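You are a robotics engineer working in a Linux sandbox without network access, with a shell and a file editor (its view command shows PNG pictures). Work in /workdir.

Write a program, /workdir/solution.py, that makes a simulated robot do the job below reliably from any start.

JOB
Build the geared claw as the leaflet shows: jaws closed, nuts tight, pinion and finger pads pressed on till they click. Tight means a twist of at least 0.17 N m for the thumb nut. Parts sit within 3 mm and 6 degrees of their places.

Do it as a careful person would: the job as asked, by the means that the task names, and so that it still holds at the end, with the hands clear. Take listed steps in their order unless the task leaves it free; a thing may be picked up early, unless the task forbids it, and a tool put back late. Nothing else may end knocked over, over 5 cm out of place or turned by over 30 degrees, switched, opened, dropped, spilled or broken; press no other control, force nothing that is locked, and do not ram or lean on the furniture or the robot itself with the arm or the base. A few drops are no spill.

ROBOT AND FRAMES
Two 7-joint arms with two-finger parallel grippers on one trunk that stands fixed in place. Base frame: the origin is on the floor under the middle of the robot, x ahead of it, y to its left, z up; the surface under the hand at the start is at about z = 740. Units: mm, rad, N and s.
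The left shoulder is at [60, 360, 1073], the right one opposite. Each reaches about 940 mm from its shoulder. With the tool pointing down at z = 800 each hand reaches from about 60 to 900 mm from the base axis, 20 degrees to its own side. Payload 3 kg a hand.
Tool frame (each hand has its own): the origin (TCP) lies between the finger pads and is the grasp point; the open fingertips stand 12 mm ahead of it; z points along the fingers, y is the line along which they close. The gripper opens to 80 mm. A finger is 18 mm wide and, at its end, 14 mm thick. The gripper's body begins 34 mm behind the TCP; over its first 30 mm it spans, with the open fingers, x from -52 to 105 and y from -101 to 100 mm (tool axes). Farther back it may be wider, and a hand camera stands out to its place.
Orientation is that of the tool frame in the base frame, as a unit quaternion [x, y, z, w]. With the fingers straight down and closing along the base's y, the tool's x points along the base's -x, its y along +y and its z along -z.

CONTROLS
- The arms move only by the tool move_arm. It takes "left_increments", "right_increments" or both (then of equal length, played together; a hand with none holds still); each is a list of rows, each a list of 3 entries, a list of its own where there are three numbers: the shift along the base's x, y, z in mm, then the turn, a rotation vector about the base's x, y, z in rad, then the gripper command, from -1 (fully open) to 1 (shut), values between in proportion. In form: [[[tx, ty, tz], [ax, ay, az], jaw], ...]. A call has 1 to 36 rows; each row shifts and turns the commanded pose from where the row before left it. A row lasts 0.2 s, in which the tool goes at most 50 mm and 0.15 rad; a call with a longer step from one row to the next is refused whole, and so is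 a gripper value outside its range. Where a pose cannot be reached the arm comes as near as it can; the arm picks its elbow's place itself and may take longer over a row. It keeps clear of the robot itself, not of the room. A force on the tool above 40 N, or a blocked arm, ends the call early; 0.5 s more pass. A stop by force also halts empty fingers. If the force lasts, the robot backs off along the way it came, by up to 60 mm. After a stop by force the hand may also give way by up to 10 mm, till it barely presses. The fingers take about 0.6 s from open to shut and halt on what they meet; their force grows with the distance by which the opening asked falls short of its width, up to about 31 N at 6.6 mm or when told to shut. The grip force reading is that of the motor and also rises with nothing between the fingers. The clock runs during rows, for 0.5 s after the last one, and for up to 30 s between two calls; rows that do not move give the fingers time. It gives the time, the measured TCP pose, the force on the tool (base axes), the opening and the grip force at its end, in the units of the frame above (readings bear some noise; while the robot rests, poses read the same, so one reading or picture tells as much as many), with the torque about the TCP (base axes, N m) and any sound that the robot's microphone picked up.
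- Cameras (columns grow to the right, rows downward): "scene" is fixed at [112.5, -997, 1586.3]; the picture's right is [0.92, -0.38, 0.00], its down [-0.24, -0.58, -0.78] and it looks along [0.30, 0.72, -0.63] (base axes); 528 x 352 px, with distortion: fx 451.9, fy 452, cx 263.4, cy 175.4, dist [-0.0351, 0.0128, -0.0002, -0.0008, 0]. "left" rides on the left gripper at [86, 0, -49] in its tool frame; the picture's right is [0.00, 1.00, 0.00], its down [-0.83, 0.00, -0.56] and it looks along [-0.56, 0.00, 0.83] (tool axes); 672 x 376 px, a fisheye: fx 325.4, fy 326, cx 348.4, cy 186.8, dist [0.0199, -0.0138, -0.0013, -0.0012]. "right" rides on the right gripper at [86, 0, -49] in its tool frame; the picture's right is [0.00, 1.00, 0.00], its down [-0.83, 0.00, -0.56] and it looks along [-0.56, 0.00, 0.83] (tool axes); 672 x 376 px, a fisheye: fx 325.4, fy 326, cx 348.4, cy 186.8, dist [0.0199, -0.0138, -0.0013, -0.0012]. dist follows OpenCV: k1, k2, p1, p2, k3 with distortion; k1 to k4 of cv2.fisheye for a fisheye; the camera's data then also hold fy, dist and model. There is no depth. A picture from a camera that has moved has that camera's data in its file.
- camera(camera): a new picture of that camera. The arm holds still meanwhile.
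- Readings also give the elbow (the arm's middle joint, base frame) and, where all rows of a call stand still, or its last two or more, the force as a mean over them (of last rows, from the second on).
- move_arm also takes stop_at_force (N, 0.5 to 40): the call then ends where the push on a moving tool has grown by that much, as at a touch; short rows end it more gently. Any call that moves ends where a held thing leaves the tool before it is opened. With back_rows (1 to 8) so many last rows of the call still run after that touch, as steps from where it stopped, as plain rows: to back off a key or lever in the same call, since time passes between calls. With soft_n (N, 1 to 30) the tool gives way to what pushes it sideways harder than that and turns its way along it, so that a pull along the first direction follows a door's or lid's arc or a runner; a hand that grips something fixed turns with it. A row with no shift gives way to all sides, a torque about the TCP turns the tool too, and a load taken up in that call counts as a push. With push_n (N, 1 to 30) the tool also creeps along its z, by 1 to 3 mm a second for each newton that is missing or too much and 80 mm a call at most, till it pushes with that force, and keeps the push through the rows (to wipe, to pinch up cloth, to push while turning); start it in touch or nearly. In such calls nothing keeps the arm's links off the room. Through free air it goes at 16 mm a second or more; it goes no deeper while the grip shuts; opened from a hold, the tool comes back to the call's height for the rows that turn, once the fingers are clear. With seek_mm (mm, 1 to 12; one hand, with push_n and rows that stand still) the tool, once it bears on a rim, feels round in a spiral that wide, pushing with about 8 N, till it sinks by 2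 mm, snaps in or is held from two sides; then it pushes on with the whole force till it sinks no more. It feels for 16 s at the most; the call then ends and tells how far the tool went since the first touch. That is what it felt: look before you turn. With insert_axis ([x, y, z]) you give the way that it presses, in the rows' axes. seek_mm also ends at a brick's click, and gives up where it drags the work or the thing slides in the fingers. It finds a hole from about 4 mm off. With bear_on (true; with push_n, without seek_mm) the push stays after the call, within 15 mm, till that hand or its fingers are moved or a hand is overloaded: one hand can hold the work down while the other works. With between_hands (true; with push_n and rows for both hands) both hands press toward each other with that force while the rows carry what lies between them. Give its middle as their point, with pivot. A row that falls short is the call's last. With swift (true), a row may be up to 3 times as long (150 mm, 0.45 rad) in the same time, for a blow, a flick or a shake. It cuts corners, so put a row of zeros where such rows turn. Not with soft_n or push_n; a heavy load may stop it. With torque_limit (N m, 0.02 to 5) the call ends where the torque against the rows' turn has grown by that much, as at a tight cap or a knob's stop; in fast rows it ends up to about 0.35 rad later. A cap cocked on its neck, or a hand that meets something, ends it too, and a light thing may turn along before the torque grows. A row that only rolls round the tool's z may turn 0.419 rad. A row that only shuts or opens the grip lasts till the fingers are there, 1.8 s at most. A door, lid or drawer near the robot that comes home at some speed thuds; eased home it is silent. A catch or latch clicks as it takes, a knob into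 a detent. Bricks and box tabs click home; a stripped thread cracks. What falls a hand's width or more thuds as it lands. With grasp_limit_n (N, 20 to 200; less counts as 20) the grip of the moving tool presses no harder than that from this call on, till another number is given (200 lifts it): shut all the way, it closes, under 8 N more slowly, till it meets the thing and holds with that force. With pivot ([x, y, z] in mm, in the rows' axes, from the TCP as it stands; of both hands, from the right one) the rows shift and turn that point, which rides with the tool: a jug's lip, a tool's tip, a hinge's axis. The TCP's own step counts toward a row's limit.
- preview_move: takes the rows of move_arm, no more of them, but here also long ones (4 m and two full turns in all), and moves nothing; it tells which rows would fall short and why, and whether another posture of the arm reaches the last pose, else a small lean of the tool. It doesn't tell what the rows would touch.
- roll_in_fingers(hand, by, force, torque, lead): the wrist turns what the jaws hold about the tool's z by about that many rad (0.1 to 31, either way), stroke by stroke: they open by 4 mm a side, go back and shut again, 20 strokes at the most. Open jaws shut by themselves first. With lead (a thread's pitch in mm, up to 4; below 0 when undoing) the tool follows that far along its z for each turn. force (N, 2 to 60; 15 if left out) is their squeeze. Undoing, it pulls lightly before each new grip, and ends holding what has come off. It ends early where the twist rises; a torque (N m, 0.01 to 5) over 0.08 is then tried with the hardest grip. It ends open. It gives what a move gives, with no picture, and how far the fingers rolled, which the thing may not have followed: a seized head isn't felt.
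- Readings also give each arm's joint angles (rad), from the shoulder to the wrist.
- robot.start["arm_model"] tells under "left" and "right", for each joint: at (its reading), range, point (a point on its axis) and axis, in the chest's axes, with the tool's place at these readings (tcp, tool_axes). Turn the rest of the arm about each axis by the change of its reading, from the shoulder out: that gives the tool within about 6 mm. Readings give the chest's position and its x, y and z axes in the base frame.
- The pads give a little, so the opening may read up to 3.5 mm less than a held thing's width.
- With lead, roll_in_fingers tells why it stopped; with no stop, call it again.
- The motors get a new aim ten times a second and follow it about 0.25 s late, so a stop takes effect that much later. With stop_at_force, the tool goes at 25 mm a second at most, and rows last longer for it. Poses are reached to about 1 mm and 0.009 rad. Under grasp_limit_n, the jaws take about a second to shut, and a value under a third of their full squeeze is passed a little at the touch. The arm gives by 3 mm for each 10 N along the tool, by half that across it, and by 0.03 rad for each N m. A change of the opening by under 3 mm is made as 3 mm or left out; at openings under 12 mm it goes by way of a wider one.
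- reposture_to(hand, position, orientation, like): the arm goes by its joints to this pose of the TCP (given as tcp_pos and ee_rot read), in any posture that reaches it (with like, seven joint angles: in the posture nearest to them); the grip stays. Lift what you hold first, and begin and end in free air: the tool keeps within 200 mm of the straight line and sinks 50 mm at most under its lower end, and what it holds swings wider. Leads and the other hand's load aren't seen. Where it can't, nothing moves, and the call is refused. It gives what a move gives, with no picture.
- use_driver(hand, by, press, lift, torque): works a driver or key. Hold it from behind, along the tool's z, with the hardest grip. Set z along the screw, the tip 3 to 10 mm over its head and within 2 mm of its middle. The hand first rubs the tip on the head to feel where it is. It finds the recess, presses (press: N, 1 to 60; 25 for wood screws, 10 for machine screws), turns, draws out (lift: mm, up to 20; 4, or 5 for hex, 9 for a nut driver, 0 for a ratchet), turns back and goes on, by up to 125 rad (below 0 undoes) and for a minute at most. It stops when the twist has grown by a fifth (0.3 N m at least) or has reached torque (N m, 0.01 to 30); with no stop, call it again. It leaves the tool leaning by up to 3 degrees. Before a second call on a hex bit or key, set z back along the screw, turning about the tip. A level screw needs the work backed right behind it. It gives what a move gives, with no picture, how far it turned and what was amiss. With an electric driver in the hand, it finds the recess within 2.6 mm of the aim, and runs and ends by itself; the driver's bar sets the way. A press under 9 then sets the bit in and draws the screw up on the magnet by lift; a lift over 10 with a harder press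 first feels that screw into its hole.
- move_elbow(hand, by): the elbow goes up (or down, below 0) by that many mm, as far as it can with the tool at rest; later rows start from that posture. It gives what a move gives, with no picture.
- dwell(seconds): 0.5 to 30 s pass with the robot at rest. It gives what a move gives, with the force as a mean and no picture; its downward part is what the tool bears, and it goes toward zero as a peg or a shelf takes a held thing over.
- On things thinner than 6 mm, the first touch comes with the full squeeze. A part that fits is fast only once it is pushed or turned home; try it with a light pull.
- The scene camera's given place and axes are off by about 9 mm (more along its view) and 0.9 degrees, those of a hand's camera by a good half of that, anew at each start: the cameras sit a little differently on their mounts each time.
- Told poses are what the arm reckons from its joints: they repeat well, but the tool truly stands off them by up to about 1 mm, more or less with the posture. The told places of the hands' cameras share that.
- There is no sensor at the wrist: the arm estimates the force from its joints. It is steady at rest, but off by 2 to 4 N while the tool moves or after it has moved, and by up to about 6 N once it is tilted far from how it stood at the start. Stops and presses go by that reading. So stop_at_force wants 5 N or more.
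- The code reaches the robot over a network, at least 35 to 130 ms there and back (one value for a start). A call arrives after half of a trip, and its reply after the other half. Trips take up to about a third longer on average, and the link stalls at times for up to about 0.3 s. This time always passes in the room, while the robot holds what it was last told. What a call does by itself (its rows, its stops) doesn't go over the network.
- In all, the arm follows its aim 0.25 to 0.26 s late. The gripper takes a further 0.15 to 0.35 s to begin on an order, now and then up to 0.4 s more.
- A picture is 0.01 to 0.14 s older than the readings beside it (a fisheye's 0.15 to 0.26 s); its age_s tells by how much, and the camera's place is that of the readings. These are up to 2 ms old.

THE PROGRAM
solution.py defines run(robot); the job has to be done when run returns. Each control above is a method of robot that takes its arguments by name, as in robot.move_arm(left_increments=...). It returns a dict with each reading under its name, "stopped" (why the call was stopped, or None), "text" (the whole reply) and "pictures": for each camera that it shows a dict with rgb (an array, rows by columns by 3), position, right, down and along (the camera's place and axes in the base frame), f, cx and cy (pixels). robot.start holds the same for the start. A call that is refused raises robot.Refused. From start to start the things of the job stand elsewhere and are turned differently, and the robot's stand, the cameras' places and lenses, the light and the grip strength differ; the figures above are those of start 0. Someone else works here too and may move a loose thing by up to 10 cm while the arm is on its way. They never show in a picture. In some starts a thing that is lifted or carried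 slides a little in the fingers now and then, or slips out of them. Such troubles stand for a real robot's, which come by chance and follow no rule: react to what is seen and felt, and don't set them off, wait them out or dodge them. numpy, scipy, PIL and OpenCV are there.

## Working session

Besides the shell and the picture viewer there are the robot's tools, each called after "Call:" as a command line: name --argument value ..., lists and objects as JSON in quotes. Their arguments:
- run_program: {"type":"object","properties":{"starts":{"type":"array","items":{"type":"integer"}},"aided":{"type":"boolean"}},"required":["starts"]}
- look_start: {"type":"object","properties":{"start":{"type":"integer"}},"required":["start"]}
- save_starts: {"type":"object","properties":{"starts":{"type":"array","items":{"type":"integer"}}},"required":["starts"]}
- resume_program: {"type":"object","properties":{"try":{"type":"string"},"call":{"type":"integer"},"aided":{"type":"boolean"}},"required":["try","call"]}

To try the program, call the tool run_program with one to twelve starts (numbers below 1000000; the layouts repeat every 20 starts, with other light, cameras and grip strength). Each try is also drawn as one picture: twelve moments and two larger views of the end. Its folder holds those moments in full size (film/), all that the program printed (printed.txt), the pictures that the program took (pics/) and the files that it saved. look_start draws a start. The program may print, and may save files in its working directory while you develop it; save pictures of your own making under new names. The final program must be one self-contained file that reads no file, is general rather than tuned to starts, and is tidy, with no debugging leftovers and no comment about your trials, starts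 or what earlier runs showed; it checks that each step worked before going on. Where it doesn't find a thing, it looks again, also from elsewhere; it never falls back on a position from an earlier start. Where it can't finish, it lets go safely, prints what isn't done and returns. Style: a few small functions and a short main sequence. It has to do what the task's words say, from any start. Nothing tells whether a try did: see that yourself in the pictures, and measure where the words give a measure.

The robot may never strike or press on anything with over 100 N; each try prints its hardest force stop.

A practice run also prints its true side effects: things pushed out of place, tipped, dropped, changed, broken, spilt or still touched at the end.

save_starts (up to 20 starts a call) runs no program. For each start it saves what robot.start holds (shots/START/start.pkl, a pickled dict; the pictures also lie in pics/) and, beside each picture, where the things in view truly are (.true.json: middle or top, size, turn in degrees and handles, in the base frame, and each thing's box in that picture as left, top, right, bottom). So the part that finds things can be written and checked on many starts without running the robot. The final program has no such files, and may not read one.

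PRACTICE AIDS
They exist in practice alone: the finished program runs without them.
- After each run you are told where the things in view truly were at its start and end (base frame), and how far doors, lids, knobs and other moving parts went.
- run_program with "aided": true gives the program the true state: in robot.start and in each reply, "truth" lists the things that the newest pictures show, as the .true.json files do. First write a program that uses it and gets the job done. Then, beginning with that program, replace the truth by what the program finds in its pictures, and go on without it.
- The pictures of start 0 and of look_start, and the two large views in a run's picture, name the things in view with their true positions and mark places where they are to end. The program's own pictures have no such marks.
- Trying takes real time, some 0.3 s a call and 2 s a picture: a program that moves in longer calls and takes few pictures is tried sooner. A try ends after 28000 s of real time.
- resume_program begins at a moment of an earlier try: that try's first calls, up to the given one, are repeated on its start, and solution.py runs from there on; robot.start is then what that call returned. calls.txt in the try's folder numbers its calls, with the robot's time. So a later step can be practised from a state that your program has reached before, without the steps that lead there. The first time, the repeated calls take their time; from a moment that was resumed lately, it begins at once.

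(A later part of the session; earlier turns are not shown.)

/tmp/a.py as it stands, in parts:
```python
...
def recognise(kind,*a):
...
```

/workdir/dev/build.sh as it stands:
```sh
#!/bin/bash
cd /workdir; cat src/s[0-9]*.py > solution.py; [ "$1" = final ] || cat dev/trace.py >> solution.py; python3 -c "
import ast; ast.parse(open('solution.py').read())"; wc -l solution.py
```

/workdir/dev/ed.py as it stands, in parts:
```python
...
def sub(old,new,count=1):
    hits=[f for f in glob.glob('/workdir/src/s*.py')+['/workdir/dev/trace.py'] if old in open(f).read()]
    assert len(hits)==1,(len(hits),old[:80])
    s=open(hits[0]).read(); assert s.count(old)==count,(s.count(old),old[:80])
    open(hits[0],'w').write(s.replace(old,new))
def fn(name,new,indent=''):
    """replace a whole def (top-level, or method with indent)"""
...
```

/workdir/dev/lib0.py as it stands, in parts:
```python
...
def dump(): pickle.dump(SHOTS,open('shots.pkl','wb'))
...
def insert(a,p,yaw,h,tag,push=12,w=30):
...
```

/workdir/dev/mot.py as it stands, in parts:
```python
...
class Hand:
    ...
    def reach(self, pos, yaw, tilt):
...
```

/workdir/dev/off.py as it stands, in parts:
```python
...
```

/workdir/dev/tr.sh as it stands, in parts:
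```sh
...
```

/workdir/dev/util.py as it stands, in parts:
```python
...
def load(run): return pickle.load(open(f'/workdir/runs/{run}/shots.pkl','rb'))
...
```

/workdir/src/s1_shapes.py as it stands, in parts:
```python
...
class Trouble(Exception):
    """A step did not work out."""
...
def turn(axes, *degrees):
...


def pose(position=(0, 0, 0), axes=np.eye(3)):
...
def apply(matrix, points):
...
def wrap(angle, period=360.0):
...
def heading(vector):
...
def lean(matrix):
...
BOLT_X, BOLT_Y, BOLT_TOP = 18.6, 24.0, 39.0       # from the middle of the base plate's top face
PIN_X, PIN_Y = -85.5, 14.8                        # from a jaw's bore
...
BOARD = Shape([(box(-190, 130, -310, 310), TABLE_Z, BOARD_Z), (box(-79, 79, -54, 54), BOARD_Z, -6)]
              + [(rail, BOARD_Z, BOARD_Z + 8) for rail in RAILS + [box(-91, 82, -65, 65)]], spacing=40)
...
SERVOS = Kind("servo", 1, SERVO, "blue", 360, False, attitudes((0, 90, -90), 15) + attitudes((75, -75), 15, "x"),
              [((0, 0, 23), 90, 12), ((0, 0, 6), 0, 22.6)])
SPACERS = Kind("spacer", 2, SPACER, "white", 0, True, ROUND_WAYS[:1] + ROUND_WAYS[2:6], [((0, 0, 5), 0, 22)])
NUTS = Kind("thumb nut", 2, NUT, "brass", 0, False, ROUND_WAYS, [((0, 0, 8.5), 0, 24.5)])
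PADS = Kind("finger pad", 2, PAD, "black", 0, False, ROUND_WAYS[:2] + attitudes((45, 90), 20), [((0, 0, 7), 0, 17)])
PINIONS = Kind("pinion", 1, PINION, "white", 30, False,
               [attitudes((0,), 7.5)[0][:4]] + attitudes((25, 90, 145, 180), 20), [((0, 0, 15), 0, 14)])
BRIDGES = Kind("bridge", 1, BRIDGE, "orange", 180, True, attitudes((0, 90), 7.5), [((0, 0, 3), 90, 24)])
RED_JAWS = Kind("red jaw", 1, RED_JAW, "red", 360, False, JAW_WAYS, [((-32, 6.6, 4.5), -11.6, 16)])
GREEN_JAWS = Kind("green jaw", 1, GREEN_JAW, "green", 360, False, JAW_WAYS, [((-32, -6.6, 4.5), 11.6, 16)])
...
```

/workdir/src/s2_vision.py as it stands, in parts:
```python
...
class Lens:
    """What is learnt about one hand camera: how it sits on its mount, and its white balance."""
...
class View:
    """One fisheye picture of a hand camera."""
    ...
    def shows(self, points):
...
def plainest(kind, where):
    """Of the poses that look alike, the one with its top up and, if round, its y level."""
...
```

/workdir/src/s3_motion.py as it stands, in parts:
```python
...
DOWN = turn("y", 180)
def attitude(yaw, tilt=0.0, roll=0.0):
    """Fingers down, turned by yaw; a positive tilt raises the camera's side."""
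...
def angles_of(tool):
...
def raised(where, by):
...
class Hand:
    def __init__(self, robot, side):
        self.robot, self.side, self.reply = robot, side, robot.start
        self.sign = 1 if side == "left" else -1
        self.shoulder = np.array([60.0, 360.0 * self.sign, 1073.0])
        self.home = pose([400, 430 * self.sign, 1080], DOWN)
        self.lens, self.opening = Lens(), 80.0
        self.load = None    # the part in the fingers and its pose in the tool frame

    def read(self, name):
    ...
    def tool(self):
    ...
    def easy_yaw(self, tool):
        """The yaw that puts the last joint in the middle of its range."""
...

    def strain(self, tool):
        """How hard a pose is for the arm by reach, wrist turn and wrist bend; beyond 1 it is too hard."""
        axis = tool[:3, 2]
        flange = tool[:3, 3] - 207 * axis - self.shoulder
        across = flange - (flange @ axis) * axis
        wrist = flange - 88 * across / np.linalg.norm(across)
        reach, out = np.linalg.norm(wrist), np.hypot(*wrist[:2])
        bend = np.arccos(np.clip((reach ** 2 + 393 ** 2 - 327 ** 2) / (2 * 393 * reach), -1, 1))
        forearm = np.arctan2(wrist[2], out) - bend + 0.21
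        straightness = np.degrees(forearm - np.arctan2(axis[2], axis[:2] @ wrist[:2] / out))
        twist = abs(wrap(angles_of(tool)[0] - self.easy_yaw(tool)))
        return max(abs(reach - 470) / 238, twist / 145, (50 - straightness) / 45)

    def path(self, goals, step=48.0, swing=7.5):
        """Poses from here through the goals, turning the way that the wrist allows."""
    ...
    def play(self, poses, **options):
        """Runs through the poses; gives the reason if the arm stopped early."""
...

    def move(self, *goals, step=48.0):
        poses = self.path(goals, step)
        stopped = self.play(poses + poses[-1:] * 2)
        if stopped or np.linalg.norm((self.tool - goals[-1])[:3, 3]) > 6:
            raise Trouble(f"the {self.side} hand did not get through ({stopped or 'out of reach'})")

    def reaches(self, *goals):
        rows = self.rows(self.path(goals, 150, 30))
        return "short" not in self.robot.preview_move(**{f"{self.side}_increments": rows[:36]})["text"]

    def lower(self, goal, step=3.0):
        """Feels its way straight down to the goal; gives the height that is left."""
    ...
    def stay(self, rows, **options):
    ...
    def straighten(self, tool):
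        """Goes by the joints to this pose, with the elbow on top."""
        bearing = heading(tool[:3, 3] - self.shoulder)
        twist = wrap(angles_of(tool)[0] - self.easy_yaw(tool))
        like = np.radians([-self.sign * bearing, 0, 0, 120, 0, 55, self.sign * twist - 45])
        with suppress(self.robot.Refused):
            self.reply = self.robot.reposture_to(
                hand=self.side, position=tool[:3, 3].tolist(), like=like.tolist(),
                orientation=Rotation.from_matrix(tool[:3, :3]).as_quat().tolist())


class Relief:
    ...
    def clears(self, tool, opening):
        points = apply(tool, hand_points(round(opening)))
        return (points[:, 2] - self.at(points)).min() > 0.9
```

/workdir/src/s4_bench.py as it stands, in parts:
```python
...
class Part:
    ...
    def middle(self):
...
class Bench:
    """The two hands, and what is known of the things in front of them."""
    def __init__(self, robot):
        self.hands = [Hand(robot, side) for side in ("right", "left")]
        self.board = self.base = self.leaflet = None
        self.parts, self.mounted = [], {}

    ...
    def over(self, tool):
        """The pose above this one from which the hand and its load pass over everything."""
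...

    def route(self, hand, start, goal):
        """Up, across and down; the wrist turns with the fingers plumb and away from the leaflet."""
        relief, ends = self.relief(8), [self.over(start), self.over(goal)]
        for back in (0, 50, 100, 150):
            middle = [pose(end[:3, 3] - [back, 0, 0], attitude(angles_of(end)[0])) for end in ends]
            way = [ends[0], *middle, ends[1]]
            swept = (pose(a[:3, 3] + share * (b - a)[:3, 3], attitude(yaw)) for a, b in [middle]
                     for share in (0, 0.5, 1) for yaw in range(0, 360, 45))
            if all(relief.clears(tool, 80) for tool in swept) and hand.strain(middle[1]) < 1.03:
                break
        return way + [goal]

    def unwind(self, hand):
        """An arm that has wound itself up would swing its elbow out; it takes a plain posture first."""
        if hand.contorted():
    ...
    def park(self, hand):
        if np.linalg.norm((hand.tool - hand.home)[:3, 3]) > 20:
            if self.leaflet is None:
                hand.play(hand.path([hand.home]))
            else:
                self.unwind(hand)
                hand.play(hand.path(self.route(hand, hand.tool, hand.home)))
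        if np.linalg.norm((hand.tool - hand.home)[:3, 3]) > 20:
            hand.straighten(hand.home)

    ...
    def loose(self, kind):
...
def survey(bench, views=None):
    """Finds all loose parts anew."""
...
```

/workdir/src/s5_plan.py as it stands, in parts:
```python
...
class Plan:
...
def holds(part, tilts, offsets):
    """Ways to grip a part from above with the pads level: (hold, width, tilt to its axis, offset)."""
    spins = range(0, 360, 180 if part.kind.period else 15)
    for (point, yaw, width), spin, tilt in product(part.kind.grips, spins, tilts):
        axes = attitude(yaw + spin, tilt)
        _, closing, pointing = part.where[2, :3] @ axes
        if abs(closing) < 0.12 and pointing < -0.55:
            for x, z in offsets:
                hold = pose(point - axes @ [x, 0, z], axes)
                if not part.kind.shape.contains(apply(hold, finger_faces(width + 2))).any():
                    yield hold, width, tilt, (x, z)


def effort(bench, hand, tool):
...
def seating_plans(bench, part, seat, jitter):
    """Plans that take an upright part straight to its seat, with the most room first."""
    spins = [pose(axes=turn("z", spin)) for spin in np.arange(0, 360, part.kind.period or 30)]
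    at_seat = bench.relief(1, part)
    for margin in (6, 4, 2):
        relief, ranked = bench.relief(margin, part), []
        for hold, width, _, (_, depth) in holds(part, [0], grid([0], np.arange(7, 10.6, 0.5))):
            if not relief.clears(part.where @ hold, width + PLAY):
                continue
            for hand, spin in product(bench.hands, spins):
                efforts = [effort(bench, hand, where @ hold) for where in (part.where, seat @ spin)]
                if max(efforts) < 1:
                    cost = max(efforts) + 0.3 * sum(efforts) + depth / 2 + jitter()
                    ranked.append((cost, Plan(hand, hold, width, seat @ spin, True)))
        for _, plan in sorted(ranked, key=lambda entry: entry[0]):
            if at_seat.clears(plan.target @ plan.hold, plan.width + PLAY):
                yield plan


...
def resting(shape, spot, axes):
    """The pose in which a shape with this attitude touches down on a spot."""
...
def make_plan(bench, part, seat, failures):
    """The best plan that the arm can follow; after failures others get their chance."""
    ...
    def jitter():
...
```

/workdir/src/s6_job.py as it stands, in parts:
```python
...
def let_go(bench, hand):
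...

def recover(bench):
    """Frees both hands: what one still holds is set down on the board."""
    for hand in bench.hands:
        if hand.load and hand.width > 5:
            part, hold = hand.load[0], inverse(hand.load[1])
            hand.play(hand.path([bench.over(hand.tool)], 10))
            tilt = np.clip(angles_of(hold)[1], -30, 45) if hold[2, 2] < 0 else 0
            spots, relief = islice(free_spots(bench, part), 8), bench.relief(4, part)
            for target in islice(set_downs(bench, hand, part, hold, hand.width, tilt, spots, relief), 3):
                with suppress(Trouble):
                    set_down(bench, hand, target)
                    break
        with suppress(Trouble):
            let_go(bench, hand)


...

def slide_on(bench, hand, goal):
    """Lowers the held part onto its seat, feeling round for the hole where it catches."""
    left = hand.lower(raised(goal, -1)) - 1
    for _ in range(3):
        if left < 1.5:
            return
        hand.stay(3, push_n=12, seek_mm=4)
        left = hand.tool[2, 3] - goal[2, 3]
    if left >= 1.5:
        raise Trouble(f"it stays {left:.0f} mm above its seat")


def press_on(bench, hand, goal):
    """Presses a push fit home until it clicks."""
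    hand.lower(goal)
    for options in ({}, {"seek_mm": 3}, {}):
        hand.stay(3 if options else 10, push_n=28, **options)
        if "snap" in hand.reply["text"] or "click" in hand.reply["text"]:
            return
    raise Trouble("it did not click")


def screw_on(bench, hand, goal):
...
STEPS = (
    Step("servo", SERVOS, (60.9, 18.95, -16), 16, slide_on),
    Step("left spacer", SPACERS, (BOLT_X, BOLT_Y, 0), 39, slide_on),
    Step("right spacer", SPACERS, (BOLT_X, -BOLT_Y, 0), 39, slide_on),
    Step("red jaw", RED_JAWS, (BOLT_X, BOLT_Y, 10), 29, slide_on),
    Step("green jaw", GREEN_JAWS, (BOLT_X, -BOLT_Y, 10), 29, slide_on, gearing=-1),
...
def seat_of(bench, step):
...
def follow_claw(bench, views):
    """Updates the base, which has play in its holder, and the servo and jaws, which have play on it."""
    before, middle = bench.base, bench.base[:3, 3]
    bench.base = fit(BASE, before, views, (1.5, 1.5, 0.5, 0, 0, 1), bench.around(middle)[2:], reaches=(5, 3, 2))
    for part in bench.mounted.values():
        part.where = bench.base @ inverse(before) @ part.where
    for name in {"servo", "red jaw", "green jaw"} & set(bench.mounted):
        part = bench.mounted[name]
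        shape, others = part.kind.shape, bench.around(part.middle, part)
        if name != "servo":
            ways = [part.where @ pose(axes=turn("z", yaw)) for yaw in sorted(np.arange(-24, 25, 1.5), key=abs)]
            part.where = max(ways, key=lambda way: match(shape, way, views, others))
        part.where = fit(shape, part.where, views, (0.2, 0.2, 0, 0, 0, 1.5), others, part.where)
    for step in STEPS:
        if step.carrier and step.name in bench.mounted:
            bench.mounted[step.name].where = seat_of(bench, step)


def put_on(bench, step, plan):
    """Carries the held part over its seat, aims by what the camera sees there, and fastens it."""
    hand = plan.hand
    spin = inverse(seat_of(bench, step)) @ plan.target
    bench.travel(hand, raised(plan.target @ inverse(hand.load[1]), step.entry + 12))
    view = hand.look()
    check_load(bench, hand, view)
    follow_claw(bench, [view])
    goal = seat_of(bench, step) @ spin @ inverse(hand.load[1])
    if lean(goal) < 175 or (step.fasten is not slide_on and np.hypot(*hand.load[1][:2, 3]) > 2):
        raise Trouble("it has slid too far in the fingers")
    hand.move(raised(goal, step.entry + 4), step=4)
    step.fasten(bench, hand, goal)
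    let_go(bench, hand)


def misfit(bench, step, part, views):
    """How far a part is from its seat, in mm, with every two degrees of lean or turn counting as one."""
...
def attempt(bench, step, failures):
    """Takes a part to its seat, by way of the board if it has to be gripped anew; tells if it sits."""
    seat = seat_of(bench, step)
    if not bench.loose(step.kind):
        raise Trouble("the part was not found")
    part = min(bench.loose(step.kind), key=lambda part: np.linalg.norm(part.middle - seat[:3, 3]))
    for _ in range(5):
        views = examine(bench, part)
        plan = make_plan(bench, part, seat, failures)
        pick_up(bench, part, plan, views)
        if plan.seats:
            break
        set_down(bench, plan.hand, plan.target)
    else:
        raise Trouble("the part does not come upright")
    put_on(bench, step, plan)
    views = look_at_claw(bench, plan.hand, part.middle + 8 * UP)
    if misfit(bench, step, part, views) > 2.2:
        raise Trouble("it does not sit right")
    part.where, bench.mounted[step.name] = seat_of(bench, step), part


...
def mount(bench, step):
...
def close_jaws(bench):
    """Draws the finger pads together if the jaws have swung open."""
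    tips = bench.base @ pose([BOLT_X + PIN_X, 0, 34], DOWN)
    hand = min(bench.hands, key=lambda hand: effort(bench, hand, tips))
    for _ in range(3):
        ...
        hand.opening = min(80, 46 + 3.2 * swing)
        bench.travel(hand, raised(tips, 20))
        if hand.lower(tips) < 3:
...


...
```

```bash
cd /workdir; W=330 dev/tr.sh 014_start7 120 | grep -v survey | sed 's/in row/row/'
```

```text
[129] examine 2 views (584.3,46.1,754.3|y63.5,l0.0) q0.68
[129] make_plan left seats=True pick(584.3,46.1,784.3|[-26. 0. 0.]) e0.34 place(531.6,-50.8,792.3|[-90. -0. 0.]) e0.30 grip[0. 0. 7.] lean>0
[140] pick_up refit [-0.15 -0.3 0.18] w11.2 held[-0.05 0. 30.81]
[144] check_load d[-0.16 -0.08 -0.08] rot[ 0. -0.35 -0.12] m0.54
[144] follow_claw (470.5,-70.0,777.8|y0.0,l0.0)
[145] goal (531.4,-51.0,792.5|[-90. 0. -0.]) at (531.4,-50.9,813.0|[-90. 1. -0.])
[148] #60 l {'saf': 7} [531.4,-51.6,793.6] F [-0.8,0.0,0.7] w 11.2 stopped row 8: FORCE
[161] follow_claw (470.5,-70.2,778.1|y0.1,l0.0)
[161] misfit 1.35
[161] ===== left spacer 0 call 67
[169] examine 2 views (290.1,-58.9,754.8|y0.0,l0.0) q0.80
[175] #73 reposture_to l {} [344.0,-59.2,927.0] F [-0.6,0.5,-1.6] w 79.7
[175] make_plan left seats=True pick(290.1,-58.9,767.8|[-150. -0. 0.]) e0.34 place(489.0,-46.1,791.1|[-90. -0. 0.]) e0.16 grip[ 0. -0. 8.] lean>0
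[187] pick_up refit [0.08 0.11 0.1 ] w20.1 held[ 0.27 -0. 12.29]
[190] check_load d[-0.05 -0.08 -0.26] rot[ 0. -0.08 -0. ] m0.70
[190] follow_claw (470.6,-70.0,778.3|y0.0,l0.0) ser(60.7,18.9,-16.0|y-0.3,l0.0)
[192] goal (489.2,-46.3,790.3|[-90. 0. -0.]) at (489.6,-47.0,833.9|[-90. -0. 0.])
[196] #84 l {'saf': 7} [489.7,-45.4,791.3] F [0.5,-0.4,0.7] w 20.1 stopped row 16: FORCE
[208] follow_claw (470.5,-70.0,778.4|y0.1,l0.0) ser(60.6,18.7,-16.0|y-0.8,l0.0)
[208] misfit 0.70
[208] ===== right spacer 0 call 91
[222] examine 2 views (314.7,100.6,754.5|y-0.0,l0.0) q0.81
[222] make_plan right seats=True pick(314.7,100.6,767.5|[90. 0. 0.]) e0.13 place(489.1,-94.0,791.4|[90. 0. 0.]) e0.22 grip[0. 0. 8.] lean>0
[230] TROUBLE the spacer has moved
[282] ===== right spacer 1 call 125
[320] examine 2 views (410.9,96.7,754.5|y-0.0,l0.0) q0.84
[326] make_plan right seats=True pick(410.9,96.7,767.5|[60. 0. -0.]) e0.26 place(489.1,-94.0,791.4|[120. 0. 0.]) e0.30 grip[ 0. -0. 8.] lean>0
[339] pick_up refit [-0.91 -0.84 0.3 ] w20.8 held[-0.06 -0. 13.1 ]
[342] check_load d[ 0.05 0.1 -0.12] rot[ 0. -0.06 -0. ] m0.67
[342] follow_claw (469.7,-70.3,778.2|y-0.1,l0.0) ser(60.9,18.6,-16.0|y-0.6,l0.0)
[344] goal (488.3,-94.2,791.2|[120. 0. -0.]) at (488.9,-94.3,834.9|[120. 0. 0.])
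[347] #141 r {'saf': 7} [488.6,-94.7,812.0] F [-1.0,-0.8,-0.6] w 20.8 stopped row 10: FORCE
[349] #142 r {'saf': 7} [488.7,-93.7,791.9] F [-1.5,-1.9,0.6] w 20.8 stopped row 8: FORCE
[362] follow_claw (468.7,-69.6,777.9|y-0.1,l0.0) ser(60.5,18.5,-16.0|y-0.8,l0.0)
[362] misfit 0.69
[362] ===== red jaw 0 call 149
[377] examine 2 views (530.1,120.2,762.1|y-0.1,l0.0) q0.70
[377] make_plan left seats=True pick(498.1,126.9,775.6|[-12. -0. -0.]) e0.42 place(455.4,-39.0,801.4|[-12. -0. 0.]) e0.54 grip[ 0. -0. 9.] lean>0
[390] pick_up refit [-0.2 0.06 0.52] w14.9 held[-32.3 -0.03 13.23]
[393] check_load d[ 0.05 -0.16 0.08] rot[-0. 0.12 0.07] m0.73
[393] follow_claw (469.9,-69.2,778.3|y0.1,l0.0) ser(60.5,18.5,-16.0|y-0.8,l0.0)
[395] goal (456.9,-38.6,801.6|[-11. -0. -0.]) at (457.2,-39.2,834.1|[-12. 0. -0.])
[411] follow_claw (469.7,-69.1,778.5|y0.0,l0.0) ser(60.5,18.8,-16.0|y0.1,l0.0)
[411] misfit 0.80
[411] ===== green jaw 0 call 171
[423] #176 reposture_to r {} [543.9,-233.4,927.7] F [-0.4,-2.1,0.4] w 80.0
[427] examine 2 views (529.4,-260.0,761.5|y0.1,l0.0) q0.65
[427] make_plan right seats=True pick(497.4,-266.6,775.5|[12. -0. 0.]) e0.47 place(456.3,-99.7,802.5|[12. 0. 0.]) e0.46 grip[0. 0. 9.5] lean>0
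[443] pick_up refit [ 0.62 0.24 -0.77] w14.9 held[-33.22 0.03 14.51]
[445] check_load d[ 1.97 0.15 -1.23] rot[-0.03 0.1 0.14] m0.70
[445] follow_claw (468.6,-69.5,777.3|y-0.1,l0.0) ser(60.5,18.8,-16.0|y0.2,l0.0) red(18.6,24.2,10.0|y-0.2,l0.0)
[448] goal (456.6,-100.1,800.6|[12. -0. -0.]) at (457.7,-99.9,833.2|[12. -0. 0.])
[450] #189 r {'saf': 7} [456.4,-99.9,810.9] F [-1.8,-1.5,-0.8] w 14.9 stopped row 10: FORCE
[465] follow_claw (469.3,-69.5,777.2|y-0.1,l0.0) ser(60.8,18.6,-16.0|y0.3,l0.0) red(18.8,24.5,10.0|y-0.0,l0.0)
[465] misfit 0.38
[465] ===== bridge 0 call 196
[479] examine 2 views (354.3,-290.2,761.6|y0.0,l0.0) q0.73
[479] preview right hand would fall short: row 3,4,5,6,7 (row 3: joint 4,7 at its end (1 is at the shoulder); short by 57.0 mm and 0.0 rad; another posture of the arm reaches the
[479] preview right hand would fall short: row 3,4,5,6,7 (row 3: joint 4,7 at its end (1 is at the shoulder); short by 57.0 mm and 0.0 rad; another posture of the arm reaches the
[488] make_plan left seats=False pick(354.3,-287.5,772.1|[-90. -20. -0.]) e0.46 place(352.3,170.0,769.2|[180. -14. -0.]) e0.70 grip[ 0. -0. 8.] lean>6
[502] pick_up refit [0.98 0.57 0.93] w22.9 held[ 1.31 0. 10.79]
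[526] examine 2 views (350.9,169.7,754.2|y90.5,l0.0) q0.67
[534] make_plan right seats=True pick(350.9,169.7,767.2|[-180. -0. 0.]) e0.51 place(487.9,-69.5,810.2|[90. -0. 0.]) e0.17 grip[ 0. 0. 10.] lean>0
[549] pick_up refit [-0.04 -0.11 0.36] w22.6 held[-0.51 0. 12.94]
[553] check_load d[ 0.53 0.07 -0.05] rot[ 0. 0.08 -0.22] m0.73
[553] follow_claw (468.9,-69.5,777.7|y-0.1,l0.0) ser(60.6,18.4,-16.0|y0.3,l0.0) red(18.5,24.5,10.0|y-0.2,l0.0) gre(19.0,-23.9,10.0|y0.3,l0.0)
[555] goal (487.5,-69.5,810.6|[90. -0. 0.]) at (487.5,-69.9,833.8|[90. 0. 0.])
[558] #230 r {'saf': 7} [487.9,-68.8,811.2] F [-0.6,0.0,0.8] w 22.6 stopped row 9: FORCE
[570] follow_claw (468.9,-69.2,777.7|y-0.1,l0.0) ser(60.6,18.6,-16.0|y0.1,l0.0) red(18.9,24.3,10.0|y-0.1,l0.0) gre(19.2,-24.0,10.0|y-0.0,l0.0)
[570] misfit 0.48
[570] ===== left thumb nut 0 call 237
[580] examine 2 views (329.5,58.4,753.5|y0.0,l0.0) q0.80
[580] make_plan right seats=True pick(329.5,58.4,769.0|[75. -0. 0.]) e0.25 place(487.6,-45.2,819.2|[75. -0. 0.]) e0.11 grip[0. 0. 7.] lean>0
[593] pick_up refit [-0.02 -0.12 0.78] w23.6 held[ 0.16 0. 14.81]
[596] check_load d[0.13 0.03 0.05] rot[-0. 0.06 0. ] m0.76
[596] follow_claw (469.1,-69.2,777.7|y-0.1,l0.0) ser(60.5,18.4,-16.0|y-0.6,l0.0) red(18.9,24.4,10.0|y-0.3,l0.0) gre(19.1,-24.0,10.0|y-0.1,l0.0)
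[598] goal (487.8,-45.0,818.5|[75. -0. -0.]) at (488.4,-45.0,834.9|[75. 0. 0.])
[598] goal (487.8,-45.0,825.5|[75. -0. -0.]) at (488.4,-45.0,834.9|[75. 0. 0.])
[666] #253 roll_in_fingers r {'by': 31,'lead': 1,'torque': 0.3,'force': 15} [487.2,-45.5,821.3] F [-1.5,-1.1,-1.3] w 37.8 fingers rolled: 18.85 | strokes: 7
[727] #254 roll_in_fingers r {'by': 31,'lead': 1,'torque': 0.3,'force': 15} [487.3,-46.5,817.6] F [-1.1,-1.4,0.6] w 35.6 fingers rolled: 15.708 | strokes: 6
[762] #255 roll_in_fingers r {'by': 31,'lead': 1,'torque': 0.3,'force': 15} [487.9,-46.8,816.9] F [-1.3,-1.1,1.3] w 36.3 fingers rolled: 3.997 | strokes: 4 | stopped: the twist at the wrist rose to the torque asked for
[773] follow_claw (469.0,-70.3,777.4|y-0.6,l0.0) ser(60.5,18.5,-16.0|y-0.4,l0.0) red(18.7,24.3,10.0|y0.4,l0.0) gre(18.6,-24.2,10.0|y0.0,l0.0)
[773] misfit 0.71
[773] ===== right thumb nut 0 call 261
[783] examine 2 views (346.2,-183.6,753.3|y-0.0,l0.0) q0.81
[791] make_plan left seats=True pick(346.2,-183.6,768.8|[-135. -0. 0.]) e0.27 place(487.3,-94.5,818.9|[-106. 0. 0.]) e0.29 grip[ 0. -0. 7.] lean>0
[805] pick_up refit [ 0.26 -0.15 0.3 ] w22.6 held[-0.05 -0. 14.87]
[808] check_load d[-0.05 -0.1 -0.36] rot[ 0. -0.48 0. ] m0.82
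[808] follow_claw (470.2,-70.1,778.4|y-0.5,l0.0) ser(60.4,18.9,-16.0|y-0.1,l0.0) red(18.2,24.4,10.0|y0.4,l0.0) gre(17.9,-24.3,10.0|y-0.1,l0.0)
[810] goal (488.6,-94.3,818.9|[-105. 0. 0.]) at (489.0,-94.5,835.9|[-105. 1. -0.])
[810] goal (488.6,-94.3,825.9|[-105. 0. 0.]) at (489.0,-94.5,835.9|[-105. 1. -0.])
[876] #278 roll_in_fingers l {'by': 31,'lead': 1,'torque': 0.3,'force': 15} [488.4,-94.0,822.0] F [0.1,0.0,-0.6] w 35.6 fingers rolled: 18.675 | strokes: 7
[937] #279 roll_in_fingers l {'by': 31,'lead': 1,'torque': 0.3,'force': 15} [487.8,-92.9,818.6] F [-0.8,-0.8,0.1] w 35.6 fingers rolled: 15.533 | strokes: 6
[981] #280 roll_in_fingers l {'by': 31,'lead': 1,'torque': 0.3,'force': 15} [488.1,-92.6,818.2] F [0.9,-0.1,-0.4] w 35.6 fingers rolled: 3.892 | strokes: 5 | stopped: the twist at the wrist rose to the torque asked for
[992] follow_claw (469.8,-69.7,778.5|y-0.4,l0.0) ser(60.6,19.2,-16.0|y-0.6,l0.0) red(18.5,24.0,10.0|y0.3,l0.0) gre(18.6,-24.1,10.0|y-0.1,l0.0)
[992] misfit 0.77
[992] ===== pinion 0 call 286
[1006] examine 2 views (539.1,-180.2,753.4|y29.9,l0.0) q0.62
[1006] TROUBLE there is no way to grip the pinion
[1054] ===== pinion 1 call 316
[1097] examine 2 views (539.0,-180.3,753.3|y0.0,l0.0) q0.63
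[1097] make_plan right seats=True pick(539.0,-180.3,775.3|[ 0. -0. 0.]) e0.45 place(530.6,-45.6,810.5|[149. -0. 0.]) e0.49 grip[0. 0. 7.] lean>0
[1108] pick_up refit [0.06 0.16 0.05] w12.7 held[ 0.53 0. 21.6 ]
[1114] check_load d[ 0.38 0.15 -0.1 ] rot[ 0. -0.05 0.06] m0.62
[1114] follow_claw (469.9,-70.2,778.6|y-0.5,l0.0) ser(61.1,18.8,-16.0|y0.6,l0.0) red(18.4,23.9,10.0|y0.4,l0.0) gre(18.8,-24.2,10.0|y0.1,l0.0)
[1116] goal (530.4,-46.1,810.1|[149. 0. 0.]) at (530.2,-45.5,824.1|[149. -0. 0.])
[1118] #332 r {'saf': 7} [530.5,-46.2,815.1] F [-0.9,0.4,0.7] w 12.7 stopped row 6: FORCE
[1119] #333 r {'saf': 7} [530.6,-46.2,815.0] F [-0.8,-0.4,1.1] w 12.7 stopped row 3: FORCE
[1122] #334 r {'push_n': 28} [531.1,-45.8,809.8] F [-0.5,-1.5,1.4] w 12.7 heard: snap | stopped row 9: the force on the tool passed its limit at 40 N (the readings are from after the stop); the commanded pose is now the measured one
[1133] follow_claw (469.1,-70.0,777.7|y-0.4,l0.0) ser(61.1,18.6,-16.0|y0.8,l0.0) red(18.5,24.2,10.0|y0.5,l0.0) gre(19.1,-24.0,10.0|y0.2,l0.0)
[1133] misfit 0.49
[1133] ===== red finger pad 0 call 340
[1147] examine 2 views (426.9,28.2,754.2|y0.0,l0.0) q0.72
[1147] make_plan left seats=True pick(426.9,28.2,768.2|[-90. 0. 0.]) e0.27 place(402.4,-60.8,811.2|[-90. -0. 0.]) e0.07 grip[0. 0. 7.] lean>0
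[1160] pick_up refit [0.02 0.01 0.35] w13.6 held[ 0.43 0. 14.25]
[1162] check_load d[-0.36 0.04 -0.06] rot[-0. 0.16 0. ] m0.45
[1162] follow_claw (470.5,-69.5,778.6|y-0.3,l0.0) ser(61.1,18.7,-16.0|y0.9,l0.0) red(18.6,23.9,10.0|y0.4,l0.0) gre(19.2,-24.2,10.0|y0.2,l0.0)
[1164] goal (403.8,-60.6,812.3|[-90. -0. -0.]) at (403.8,-60.1,825.0|[-90. -0. -0.])
[1166] #356 l {'saf': 7} [403.3,-60.8,821.4] F [-0.6,-1.2,0.3] w 13.6 stopped row 4: FORCE
[1167] #357 l {'saf': 7} [403.8,-60.7,821.0] F [0.0,0.6,-1.4] w 13.6 stopped row 3: FORCE
[1169] #358 l {'push_n': 28} [404.2,-61.4,811.9] F [-6.7,6.4,29.6] w 15.5 heard: snap
[1173] TROUBLE the left hand did not get through (out of reach)
[1226] ===== red finger pad 1 call 386
[1243] #388 reposture_to l {} [351.7,-9.8,994.8] F [-0.3,0.1,-0.5] w 80.0
[1256] examine 2 views (575.0,-34.1,752.7|y0.0,l0.0) q0.66
[1261] make_plan left seats=True pick(575.0,-34.1,767.2|[-180. 0. -0.]) e0.67 place(403.8,-60.6,812.6|[-90. -0. 0.]) e0.06 grip[-0. 0. 7.5] lean>0
[1276] pick_up refit [-0.79 0.53 0.12] w13.9 held[-0.29 0. 13.58]
[1281] check_load d[-0.4 -0.01 -0.16] rot[0. 0. 0.] m0.37
[1281] follow_claw (470.9,-69.5,779.2|y0.2,l0.0) ser(61.1,18.8,-16.0|y0.8,l0.1) red(19.2,23.7,10.0|y0.2,l0.0) gre(19.4,-24.3,10.0|y0.2,l0.0)
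[1283] goal (404.6,-60.4,812.1|[-90. -0. -0.]) at (404.8,-60.5,825.5|[-90. -0. 0.])
[1284] #405 l {'saf': 7} [404.8,-60.6,825.3] F [0.6,-0.7,-0.5] w 13.9 stopped row 3: FORCE
[1287] #406 l {'push_n': 28} [405.2,-61.0,825.0] F [-4.8,5.9,28.4] w 13.9
[1295] #407 l {'push_n': 28,'seek_mm': 3} [408.1,-58.7,825.0] F [0.0,1.0,0.8] w 13.9 the left tool went since the first touch: [2.8,2.5,0.0] | stopped row 3: the force on the tool passed its limit at 40 N (the readings are from after the stop); the commanded pose is now the measured one
[1298] #408 l {'push_n': 28} [408.4,-59.3,824.9] F [-6.9,9.6,28.6] w 13.9
[1298] TROUBLE it did not click
[1356] #435 reposture_to l {} [561.8,13.9,938.3] F [-0.3,0.2,-1.7] w 80.0
[1367] ===== red finger pad 2 call 441
[1396] examine 2 views (403.5,-58.8,797.1|y-0.0,l0.0) q0.55
[1406] make_plan left seats=True pick(403.5,-58.8,811.6|[-105. 0. 0.]) e0.07 place(404.6,-61.1,813.2|[-105. -0. 0.]) e0.06 grip[-0. -0. 7.5] lean>0
[1419] pick_up refit [-0.01 -0.67 0.2 ] w15.8 held[ 0.7 -0. 14.04]
[1421] check_load d[ 5.32 -0.17 -2.76] rot[-0.04 10.56 -0.02] m0.52
[1421] follow_claw (470.0,-70.5,779.2|y-0.6,l0.0) ser(61.1,18.8,-16.0|y0.8,l0.1) red(19.2,23.8,10.0|y3.0,l0.0) gre(19.4,-24.3,10.0|y15.9,l0.0)
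[1421] TROUBLE it has slid too far in the fingers
[1443] #468 reposture_to r {} [435.4,-70.6,927.9] F [-1.0,-0.3,0.3] w 79.7
[1483] TROUBLE the red finger pad could not be fitted
[1497] cpu 262.970598674
```

```bash
cd /workdir; sed -n '/^35[5-9] /p;/^36[0-1] /p;/^33[4-6] /p' runs/014_start7/joints.txt; for s in 0 1 6; do echo "-- $s"; W=260 dev/tr.sh 014_start$s 300 | grep -v -e survey -e follow_claw | sed -n '/== bridge 0/,/== bridge 1/p' | awk '/preview/{n++; if(n>3)next} {print}'; done; echo; W=260 dev/tr.sh 014_start6 | grep -v -e survey | sed -n '/== red jaw 0/,/== red jaw 1/p'; W=260 dev/tr.sh 014_start3 | sed -n '/== servo 0/,/== servo 1/p' | head
```

```text
334 1121.7 move_arm r [531.1, -45.8, 809.8] [0.401, 0.496, 0.175, 2.154, -0.176, 0.497, -1.888] [257.9, -260.0, 1313.0] 12.7 [-0.5, -1.5, 1.4]
335 1123.5 move_arm r [531.0, -45.7, 809.3] [0.401, 0.496, 0.175, 2.154, -0.176, 0.497, -1.888] [259.1, -259.9, 1312.0] 22.6 [-1.0, -1.2, 1.6]
336 1125.1 move_arm r [530.8, -45.9, 865.6] [0.37, 0.37, 0.215, 2.169, -0.138, 0.606, -1.916] [229.9, -275.2, 1339.0] 22.6 [-1.4, -0.9, -0.9]
355 1164.3 move_arm l [403.8, -60.1, 825.0] [0.466, 0.442, 0.393, 2.234, -0.326, 0.52, -0.468] [227.9, 240.0, 1326.0] 13.6 [-0.2, -1.1, 0.6]
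356 1165.6 move_arm l [403.3, -60.8, 821.4] [0.476, 0.449, 0.382, 2.236, -0.342, 0.504, -0.452] [229.0, 237.9, 1325.0] 13.6 [-0.6, -1.2, 0.3]
357 1166.8 move_arm l [403.8, -60.7, 821.0] [0.473, 0.452, 0.386, 2.229, -0.333, 0.513, -0.454] [230.0, 238.1, 1324.0] 13.6 [0.0, 0.6, -1.4]
358 1169.3 move_arm l [404.2, -61.4, 811.9] [0.485, 0.475, 0.37, 2.225, -0.353, 0.492, -0.44] [234.1, 234.1, 1319.0] 15.5 [-6.7, 6.4, 29.6]
359 1171.5 move_arm l [404.7, -61.5, 812.1] [0.485, 0.475, 0.372, 2.224, -0.353, 0.494, -0.44] [234.1, 234.1, 1319.0] 25.7 [0.2, -0.3, -0.1]
360 1173.0 move_arm l [404.4, -60.1, 854.3] [0.44, 0.372, 0.429, 2.244, -0.281, 0.571, -0.49] [213.1, 249.9, 1340.0] 25.7 [0.5, -0.5, -1.9]
361 1174.2 move_arm r [400.1, -429.1, 1080.0] [0.325, -0.726, -0.468, 2.644, -0.333, 1.18, 0.096] [-75.1, -443.9, 1358.0] 79.7 [-1.3, -0.9, 0.0]
-- 0
[410] ===== bridge 0 call 176
[424] examine 2 views (354.4,-339.9,762.1|y0.2,l0.0) q0.74
[432] preview left hand would fall short: row 8,9,10,11,12,13 (row 8: the arm would meet the other arm; short by 47.0 mm and 0.087 rad; another posture of the arm reaches the last
[432] preview left hand would fall short: row 8,9,10,11,12,13 (row 8: the arm would meet the other arm; short by 47.0 mm and 0.087 rad; another posture of the arm reaches the last
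[432] preview left hand would fall short: row 8,9,10,11,12,13 (row 8: the arm would meet the other arm; short by 47.0 mm and 0.087 rad; another posture of the arm reaches the last
[432] TROUBLE there is no way to grip the bridge
[453] #235 reposture_to r {} [435.3,-119.4,926.8] F [0.4,0.9,0.1] w 79.7
[492] ===== bridge 1 call 254
-- 1
[349] ===== bridge 0 call 156
[358] examine 2 views (454.8,-189.7,761.6|y-179.9,l0.0) q0.77
[366] make_plan left seats=False pick(454.8,-192.4,772.1|[-90. 20. -0.]) e0.79 place(408.5,-91.7,769.5|[-120. 14. -0.]) e0.18 grip[-0. 0. 8.] lean>6
[380] pick_up refit [-0.77 -0.15 0.99] w23.2 held[-1.38 -0. 9.64]
[403] #177 reposture_to r {} [447.1,-52.4,926.7] F [1.3,0.4,2.3] w 80.0
[407] examine 2 views (410.1,-91.1,753.8|y149.8,l0.0) q0.75
[407] TROUBLE there is no way to grip the bridge
[462] ===== bridge 1 call 204
-- 6
[576] ===== bridge 0 call 228
[576] TROUBLE the part was not found
[627] ===== bridge 1 call 253

[309] ===== red jaw 0 call 129
[325] examine 2 views (530.3,70.1,761.5|y-0.1,l0.0) q0.68
[325] make_plan left seats=True pick(498.4,76.8,775.0|[-12. -0. -0.]) e0.46 place(456.5,-89.5,801.3|[-12. -0. 0.]) e0.57 grip[ 0. -0. 9.] lean>0
[339] pick_up refit [-0.16 0.06 0.63] w14.9 held[-32.88 -0.03 13.55]
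[341] check_load d[1.73 0.42 7.95] rot[-1.53 7.48 -0.15] m0.71
[341] follow_claw (470.5,-119.6,778.0|y0.1,l0.0) ser(60.9,18.8,-16.0|y-0.4,l0.0)
[341] TROUBLE it has slid too far in the fingers
[367] #154 reposture_to l {} [310.7,52.6,926.9] F [1.0,0.5,-0.2] w 80.0
[410] #172 reposture_to l {} [560.1,-35.4,936.5] F [-1.7,1.1,-0.4] w 80.0
[421] ===== red jaw 1 call 178
[82] ===== servo 0 call 43
[125] examine 2 views (780.8,12.6,754.0|y-178.4,l0.0) q0.57
[125] TROUBLE there is no way to grip the servo
[180] survey red(728.9,170.7,762.6|y-0.0,l0.0) gre(729.8,-209.9,762.4|y0.1,l0.0) ser(780.4,12.9,754.0|y-178.7,l0.0) pin(739.9,-129.8,754.6|y30.0,l0.0) bri(555.2,-239.9,761.5|y0.1,l0.0) thu(474.7,-206.5,744.3|y11.9,l42.8) thu(467.9,-133.5,761.2|y1.8,l93.5) spa(
[180] ===== servo 1 call 73
```

```bash
cd /workdir; cat > /tmp/e.py <<'E'
import sys; sys.path.insert(0,'/workdir/dev')
from ed import *
sub("pose([400, 430 * self.sign, 1080], DOWN)","pose([430, 440 * self.sign, 1250], DOWN)")
sub(".min() > 0.9\n",".min() > 0.2\n")
sub("np.arange(7, 10.6, 0.5)","np.arange(7, 11.1, 0.5)")
sub("180 if part.kind.period else 15)","180 if part.kind.period >= 180 else 15)")
sub("[((0, 0, 23), 90, 12), ((0, 0, 6), 0, 22.6)]","[((0, 0, 23), 90, 12), ((0, 0, 16), 0, 32), ((0, 0, 6), 0, 22.6)]")
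fn("move",'''
    def move(self, *goals, step=48.0):
        for way in (goals, goals[-1:]):
            poses = self.path(way, step)
            stopped = self.play(poses + poses[-1:] * 2)
            if stopped:
                raise Trouble(f"the {self.side} hand was stopped: {stopped}")
            if np.linalg.norm((self.tool - goals[-1])[:3, 3]) < 4:
                return
        raise Trouble(f"the {self.side} hand does not get there")
''','    ')
sub('''    def strain(self, tool):''','''    def twist(self, tool):
        return wrap(angles_of(tool)[0] - self.easy_yaw(tool))

    def strain(self, tool):''')
sub('''        twist = abs(wrap(angles_of(tool)[0] - self.easy_yaw(tool)))
        return max(abs(reach - 470) / 238, twist / 145, (50 - straightness) / 45)''','''        return max(abs(reach - 470) / 238, abs(self.twist(tool)) / 145, (50 - straightness) / 45)''')
sub('''        twist = wrap(angles_of(tool)[0] - self.easy_yaw(tool))
        like = np.radians([-self.sign * bearing, 0, 0, 120, 0, 55, self.sign * twist - 45])''','''        like = np.radians([-self.sign * bearing, 0, 0, 120, 0, 55, self.sign * self.twist(tool) - 45])''')
fn("route",'''
    def route(self, hand, start, goal):
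        """Up, across and down; the wrist turns with the fingers plumb, clear of the leaflet and in reach."""
        relief, ends = self.relief(8), [self.over(start), self.over(goal)]
        yaws = np.linspace(*(hand.easy_yaw(end) + hand.twist(end) for end in ends), 3)

        def awkward(tool):
            turned = (pose(tool[:3, 3], attitude(yaw)) for yaw in range(0, 360, 45))
            return max(hand.strain(tool), 1) + sum(not relief.clears(each, 80) for each in turned)

        across = [min((pose(point + [shift, 0, 0], attitude(yaw)) for shift in (0, -40, 40, -80, 80, -130)), key=awkward)
                  for point, yaw in zip(np.linspace(*ends, 3)[:, :3, 3], yaws)]
        return [ends[0], *across, ends[1], goal]
''','    ')
sub('''        self.unwind(hand)

    def travel''','''        self.unwind(hand)
        self.busy = hand

    def travel''')
sub("self.board = self.base = self.leaflet = None","self.board = self.base = self.leaflet = self.busy = None")
sub("cost = max(efforts) + 0.3 * sum(efforts) + depth / 2 + jitter()","cost = max(efforts) + 0.3 * sum(efforts) + depth / 2 - 0.3 * (hand is bench.busy) + jitter()")
fn("slide_on",'''
def slide_on(bench, hand, goal):
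    """Lowers the held part onto its seat, feeling round for the hole where it catches."""
    if hand.lower(raised(goal, -1)) < 3:
        return
    for _ in range(3):
        hand.stay(3, push_n=12, seek_mm=4)
        left = hand.tool[2, 3] - goal[2, 3]
        if left < 4.5:
            return
    raise Trouble(f"it stays {left:.0f} mm above its seat")
''')
fn("press_on",'''
def press_on(bench, hand, goal):
    """Presses a push fit home until it clicks."""
    hand.lower(goal)
    for force, seek in ((16, {}), (22, {}), (28, {}), (28, {"seek_mm": 3}), (30, {})):
        hand.stay(3 if seek else 10, push_n=force, **seek)
        if "snap" in hand.reply["text"] or "click" in hand.reply["text"]:
            return
    raise Trouble("it did not click")
''')
sub('''    step.fasten(bench, hand, goal)
    let_go(bench, hand)
''','''    part = hand.load[0]
    step.fasten(bench, hand, goal)
    if step.fasten is not slide_on:
        bench.mounted[step.name] = part
    let_go(bench, hand)
''')
sub('''    if misfit(bench, step, part, views) > 2.2:''','''    if misfit(bench, step, part, views) > 2.2 and step.name not in bench.mounted:''')
sub('''            recover(bench)
            with suppress(Trouble):
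                survey(bench)
''','''            recover(bench)
            if step.name in bench.mounted:
                return
            with suppress(Trouble):
                survey(bench)
''')
sub('''    tips = bench.base @ pose([BOLT_X + PIN_X, 0, 34], DOWN)
    hand = min''','''    tips = bench.base @ pose([BOLT_X + PIN_X, 0, 25], DOWN)
    hand = min''')
sub('''        tips = bench.base @ pose([BOLT_X + PIN_X, 0, 34], DOWN)''','''        tips = bench.base @ pose([BOLT_X + PIN_X, 0, 25], DOWN)''')
sub("bench.travel(hand, raised(tips, 20))","bench.travel(hand, raised(tips, 30))")
sub('''        for step in STEPS:
            mount(bench, step)''','''        for step in STEPS:
            if step.kind is PINIONS:
                close_jaws(bench)
            mount(bench, step)''')
E
python3 /tmp/e.py; dev/build.sh
cat > dev/plans.py <<'E'
exec(open('/workdir/dev/off.py').read())
import json
K={'micro servo':SERVOS,'nylon spacer':SPACERS,'thumb nut':NUTS,'finger pad':PADS,'white pinion':PINIONS,'bridge plate':BRIDGES,'red jaw':RED_JAWS,'green jaw':GREEN_JAWS}
class R: start={}
verified=lambda *a:True
def bench_of(s):
    T={}
    for f in glob.glob(f'/workdir/shots/{s}/pics/*.true.json'):
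        j=json.load(open(f)); j=j if isinstance(j,list) else j.get('things',j)
        for t in j: T[t['name'],tuple(t['centre'])]=t
    b=Bench(R); T=list(T.values())
    c=[t for t in T if t['name']=='claw base'][0]['centre']; b.base=b.board=pose([c[0],c[1],778])
    lf=[t for t in T if 'leaflet' in t['name']][0]; ax=turn('z',lf['yaw']+90)@turn('y',27)
    b.leaflet=pose(np.array(lf['centre'])+[-30,0,0]-ax@[0,0,148],ax)
    for t in T:
        if t['name'] in K:
            k=K[t['name']]; ax=turn('z',t['yaw']+90)@turn('y',t['tilt'])
            b.parts.append(Part(k,plainest(k,pose(np.array(t['centre'])-ax@k.shape.middle,ax))))
    return b
if __name__=='__main__':
  for s in map(int,sys.argv[1:]):
    b=bench_of(s); o=''; t0=time.time()
    for step in STEPS:
        seat=seat_of(b,step)
        if not b.loose(step.kind): o+=' ?'; b.parts.append(Part(step.kind,seat)); b.mounted[step.name]=b.parts[-1]; continue
        part=min(b.loose(step.kind), key=lambda part: np.linalg.norm(part.middle - seat[:3, 3])); o+=' '+step.kind.name[:3]+':'
        for k in range(4):
            try: p=make_plan(b,part,seat,0)
            except Trouble: o+='FAIL'; break
            e=max(effort(b,p.hand,part.where@p.hold),effort(b,p.hand,p.target@p.hold)); b.busy=p.hand
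            o+=p.hand.side[0].upper() if p.seats else f"{p.hand.side[0]}(l{lean(part.where):.0f},t{angles_of(part.where@p.hold)[1]:.0f}>{angles_of(p.target@p.hold)[1]:.0f})"
            if e>.9: o+='!'
            part.where=p.target
            if p.seats: break
            if lean(p.target)<15: part.where=plainest(part.kind,resting(part.kind.shape,np.r_[part.middle[:2],754],turn('z',heading(p.target[:,0]))))
        part.where=seat; b.mounted[step.name]=part
    print(s,o,round(time.time()-t0))
E
export OMP_NUM_THREADS=1; python3 dev/plans.py 0 1 2 3 4 5 6 7 8 9 & python3 dev/plans.py 10 11 12 13 14 15 16 17 18 19; wait
```

```text
1410 solution.py
0  ser:l(l0,t-0>0)L spa:R spa:R red:R gre:R bri:L thu:L thu:L pin:R fin:L fin:L 11
1  ser:L spa:L spa:L red:L gre:R bri:R thu:R thu:R pin:R fin:R fin:L 10
2  ser:L spa:L spa:L red:L gre:L bri:L thu:FAIL thu:L pin:L fin:R fin:R 10
3  ser:l(l0,t10>10)!L spa:L spa:L red:L gre:R bri:R thu:FAIL thu:FAIL pin:R fin:L fin:L 7
4  ser:l(l0,t-0>-0)L spa:R spa:L red:L gre:R bri:L thu:L thu:r(l180,t-35>49)!r(l96,t-31>53)R pin:R fin:R fin:R 17
10  ser:L spa:L spa:R red:R gre:R bri:R thu:FAIL thu:L pin:L fin:L fin:R 12
11  ser:R spa:FAIL spa:R red:L gre:R bri:R thu:R thu:R pin:R fin:R fin:R 8
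12  ser:L! spa:L spa:L red:L gre:R bri:R thu:R thu:FAIL pin:R fin:R fin:L 10
13  ser:l(l0,t-0>-0)L spa:L spa:L red:L gre:R bri:L thu:L thu:L pin:L fin:L fin:L 9
14  ser:R spa:R spa:FAIL red:R gre:R bri:L thu:L thu:FAIL pin:L fin:R fin:R 13
15  ser:R spa:L spa:R red:R gre:R bri:L thu:R thu:L pin:R fin:R fin:R 9
16  ser:L spa:L spa:L red:L gre:R bri:R thu:R thu:R pin:R fin:L fin:L 10
17  ser:L spa:L spa:L red:L gre:R bri:R thu:R thu:R pin:R fin:L fin:L! 9
18  ser:L spa:R spa:L red:L gre:R bri:L thu:FAIL thu:L pin:L fin:L fin:L 8
19  ser:R spa:R spa:R red:R gre:R bri:L thu:FAIL thu:L pin:L fin:L fin:L 8Traceback (most recent call last):
  File "/workdir/dev/plans.py", line 22, in <module>
    b=bench_of(s); o=''; t0=time.time()
  File "/workdir/dev/plans.py", line 13, in bench_of
    lf=[t for t in T if 'leaflet' in t['name']][0]; ax=turn('z',lf['yaw']+90)@turn('y',27)
       ~~~~~~~~~~~~~~~~~~~~~~~~~~~~~~~~~~~~~~~~^^^
IndexError: list index out of range
```

```bash
cd /workdir; cat > /tmp/t.py <<'E'
exec(open('/workdir/dev/plans.py').read().split("if __name__")[0])
cals=pickle.load(open('dev/cals.pkl','rb')); out={}; layouts={}
for r in sorted(glob.glob('runs/009_*')):
    S=load(r[5:]); s=int(r[-2:])-20
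    truth={(t['name'],tuple(t['centre'])):t for x in S for t in x['truth']}; layouts[s]=list(truth.values())
    for t in truth.values():
        if t['name'] in K and t['tilt']>5:
            c=np.array(t['centre']); best=None
            for side in ('left','right'):
                if (r[5:],side) not in cals: continue
                L=Lens(); L.skew,base=cals[r[5:],side]
                V=[View(x,x['tcp'],x['w'],L) for x in S if x['side']==side and x['tag'] not in('cal','survey') and np.linalg.norm(np.array(x['tcp'])-c)<190]
                V=[v for v in V if v.shows(c)[0]]
                if len(V)>1:
                    w,q=recognise(K[t['name']],c,V[:4],[(BOARD,base)])
                    if best is None or q>best[1]: best=w,q,len(V)
            if best: out[s,t['name'],tuple(c)]=best[0]; print(s,t['name'],c,'tilt',t['tilt'],'yaw',t['yaw'],'| axis',best[0][:3,2],'head',round(heading(best[0][:,2])),'lean',round(lean(best[0])),'q',round(best[1],2),best[2],apply(best[0],K[t['name']].shape.middle)-c)
            else: print(s,t['name'],c,'no views')
pickle.dump((out,layouts),open('dev/tipped.pkl','wb'))
E
python3 /tmp/t.py
```

```text
2 thumb nut [ 609. -144.  751.] tilt 50 yaw -179.0 | axis [ 0.79 -0.    0.62] head 0 lean 52 q 0.44 4 [-0.63 -0.14  0.54]
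3 thumb nut [ 466. -146.  752.] tilt 90 yaw -94.0 | axis [-1.    0.04 -0.03] head 177 lean 92 q 0.57 2 [ 0.04 -0.41 -1.19]
3 thumb nut [ 470. -207.  750.] tilt 43 yaw -96.0 | axis [-0.65 -0.14  0.75] head -168 lean 42 q 0.82 6 [ 0.98 -0.51 -0.27]
4 thumb nut [246. 166. 746.] tilt 180 yaw 131.0 | axis [-0. -0. -1.] head -107 lean 180 q 0.73 3 [ 0.63 -0.18  0.18]
8 nylon spacer [680. 168. 745.] tilt 180 yaw -163.0 | axis [-0.  0.  1.] head 164 lean 0 q 0.83 6 [-0.38  0.09 -0.52]
8 thumb nut [321.   2. 750.] tilt 39 yaw -67.0 | axis [-0.65 -0.03  0.76] head -178 lean 40 q 0.71 2 [-0.32  1.27 -1.08]
9 thumb nut [614. 132. 752.] tilt 90 yaw 87.0 | axis [ 1.   -0.06  0.01] head -3 lean 89 q 0.48 7 [ 1.53  1.61 -0.71]
10 thumb nut [ 678. -162.  746.] tilt 180 yaw -162.0 | axis [ 0.  0. -1.] head 8 lean 180 q 0.74 4 [ 0.27 -0.17  1.31]
11 nylon spacer [716. 147. 750.] tilt 90 yaw -85.0 | axis [1.   0.06 0.04] head 4 lean 88 q 0.65 6 [0.36 0.19 1.22]
12 thumb nut [ 317. -292.  752.] tilt 90 yaw -89.0 | axis [-1.   -0.01  0.  ] head -179 lean 90 q 0.58 4 [ 0.64 -0.07 -0.77]
14 nylon spacer [292. 298. 752.] tilt 55 yaw 149.0 | axis [-0.01  0.83  0.56] head 90 lean 56 q 0.8 2 [-0.88 -1.26  2.09]
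14 thumb nut [ 629. -170.  746.] tilt 180 yaw 112.0 | axis [ 0.  0. -1.] head 68 lean 180 q 0.73 6 [ 0.19 -0.52  0.54]
18 thumb nut [321. 162. 751.] tilt 60 yaw 64.0 | axis [-0.79 -0.35  0.51] head -156 lean 59 q 0.65 4 [-0.23  0.06 -0.07]
19 thumb nut [266.  38. 752.] tilt 90 yaw -104.0 | axis [-0.97  0.24 -0.01] head 166 lean 90 q 0.67 3 [-0.31 -0.84  0.42]
```

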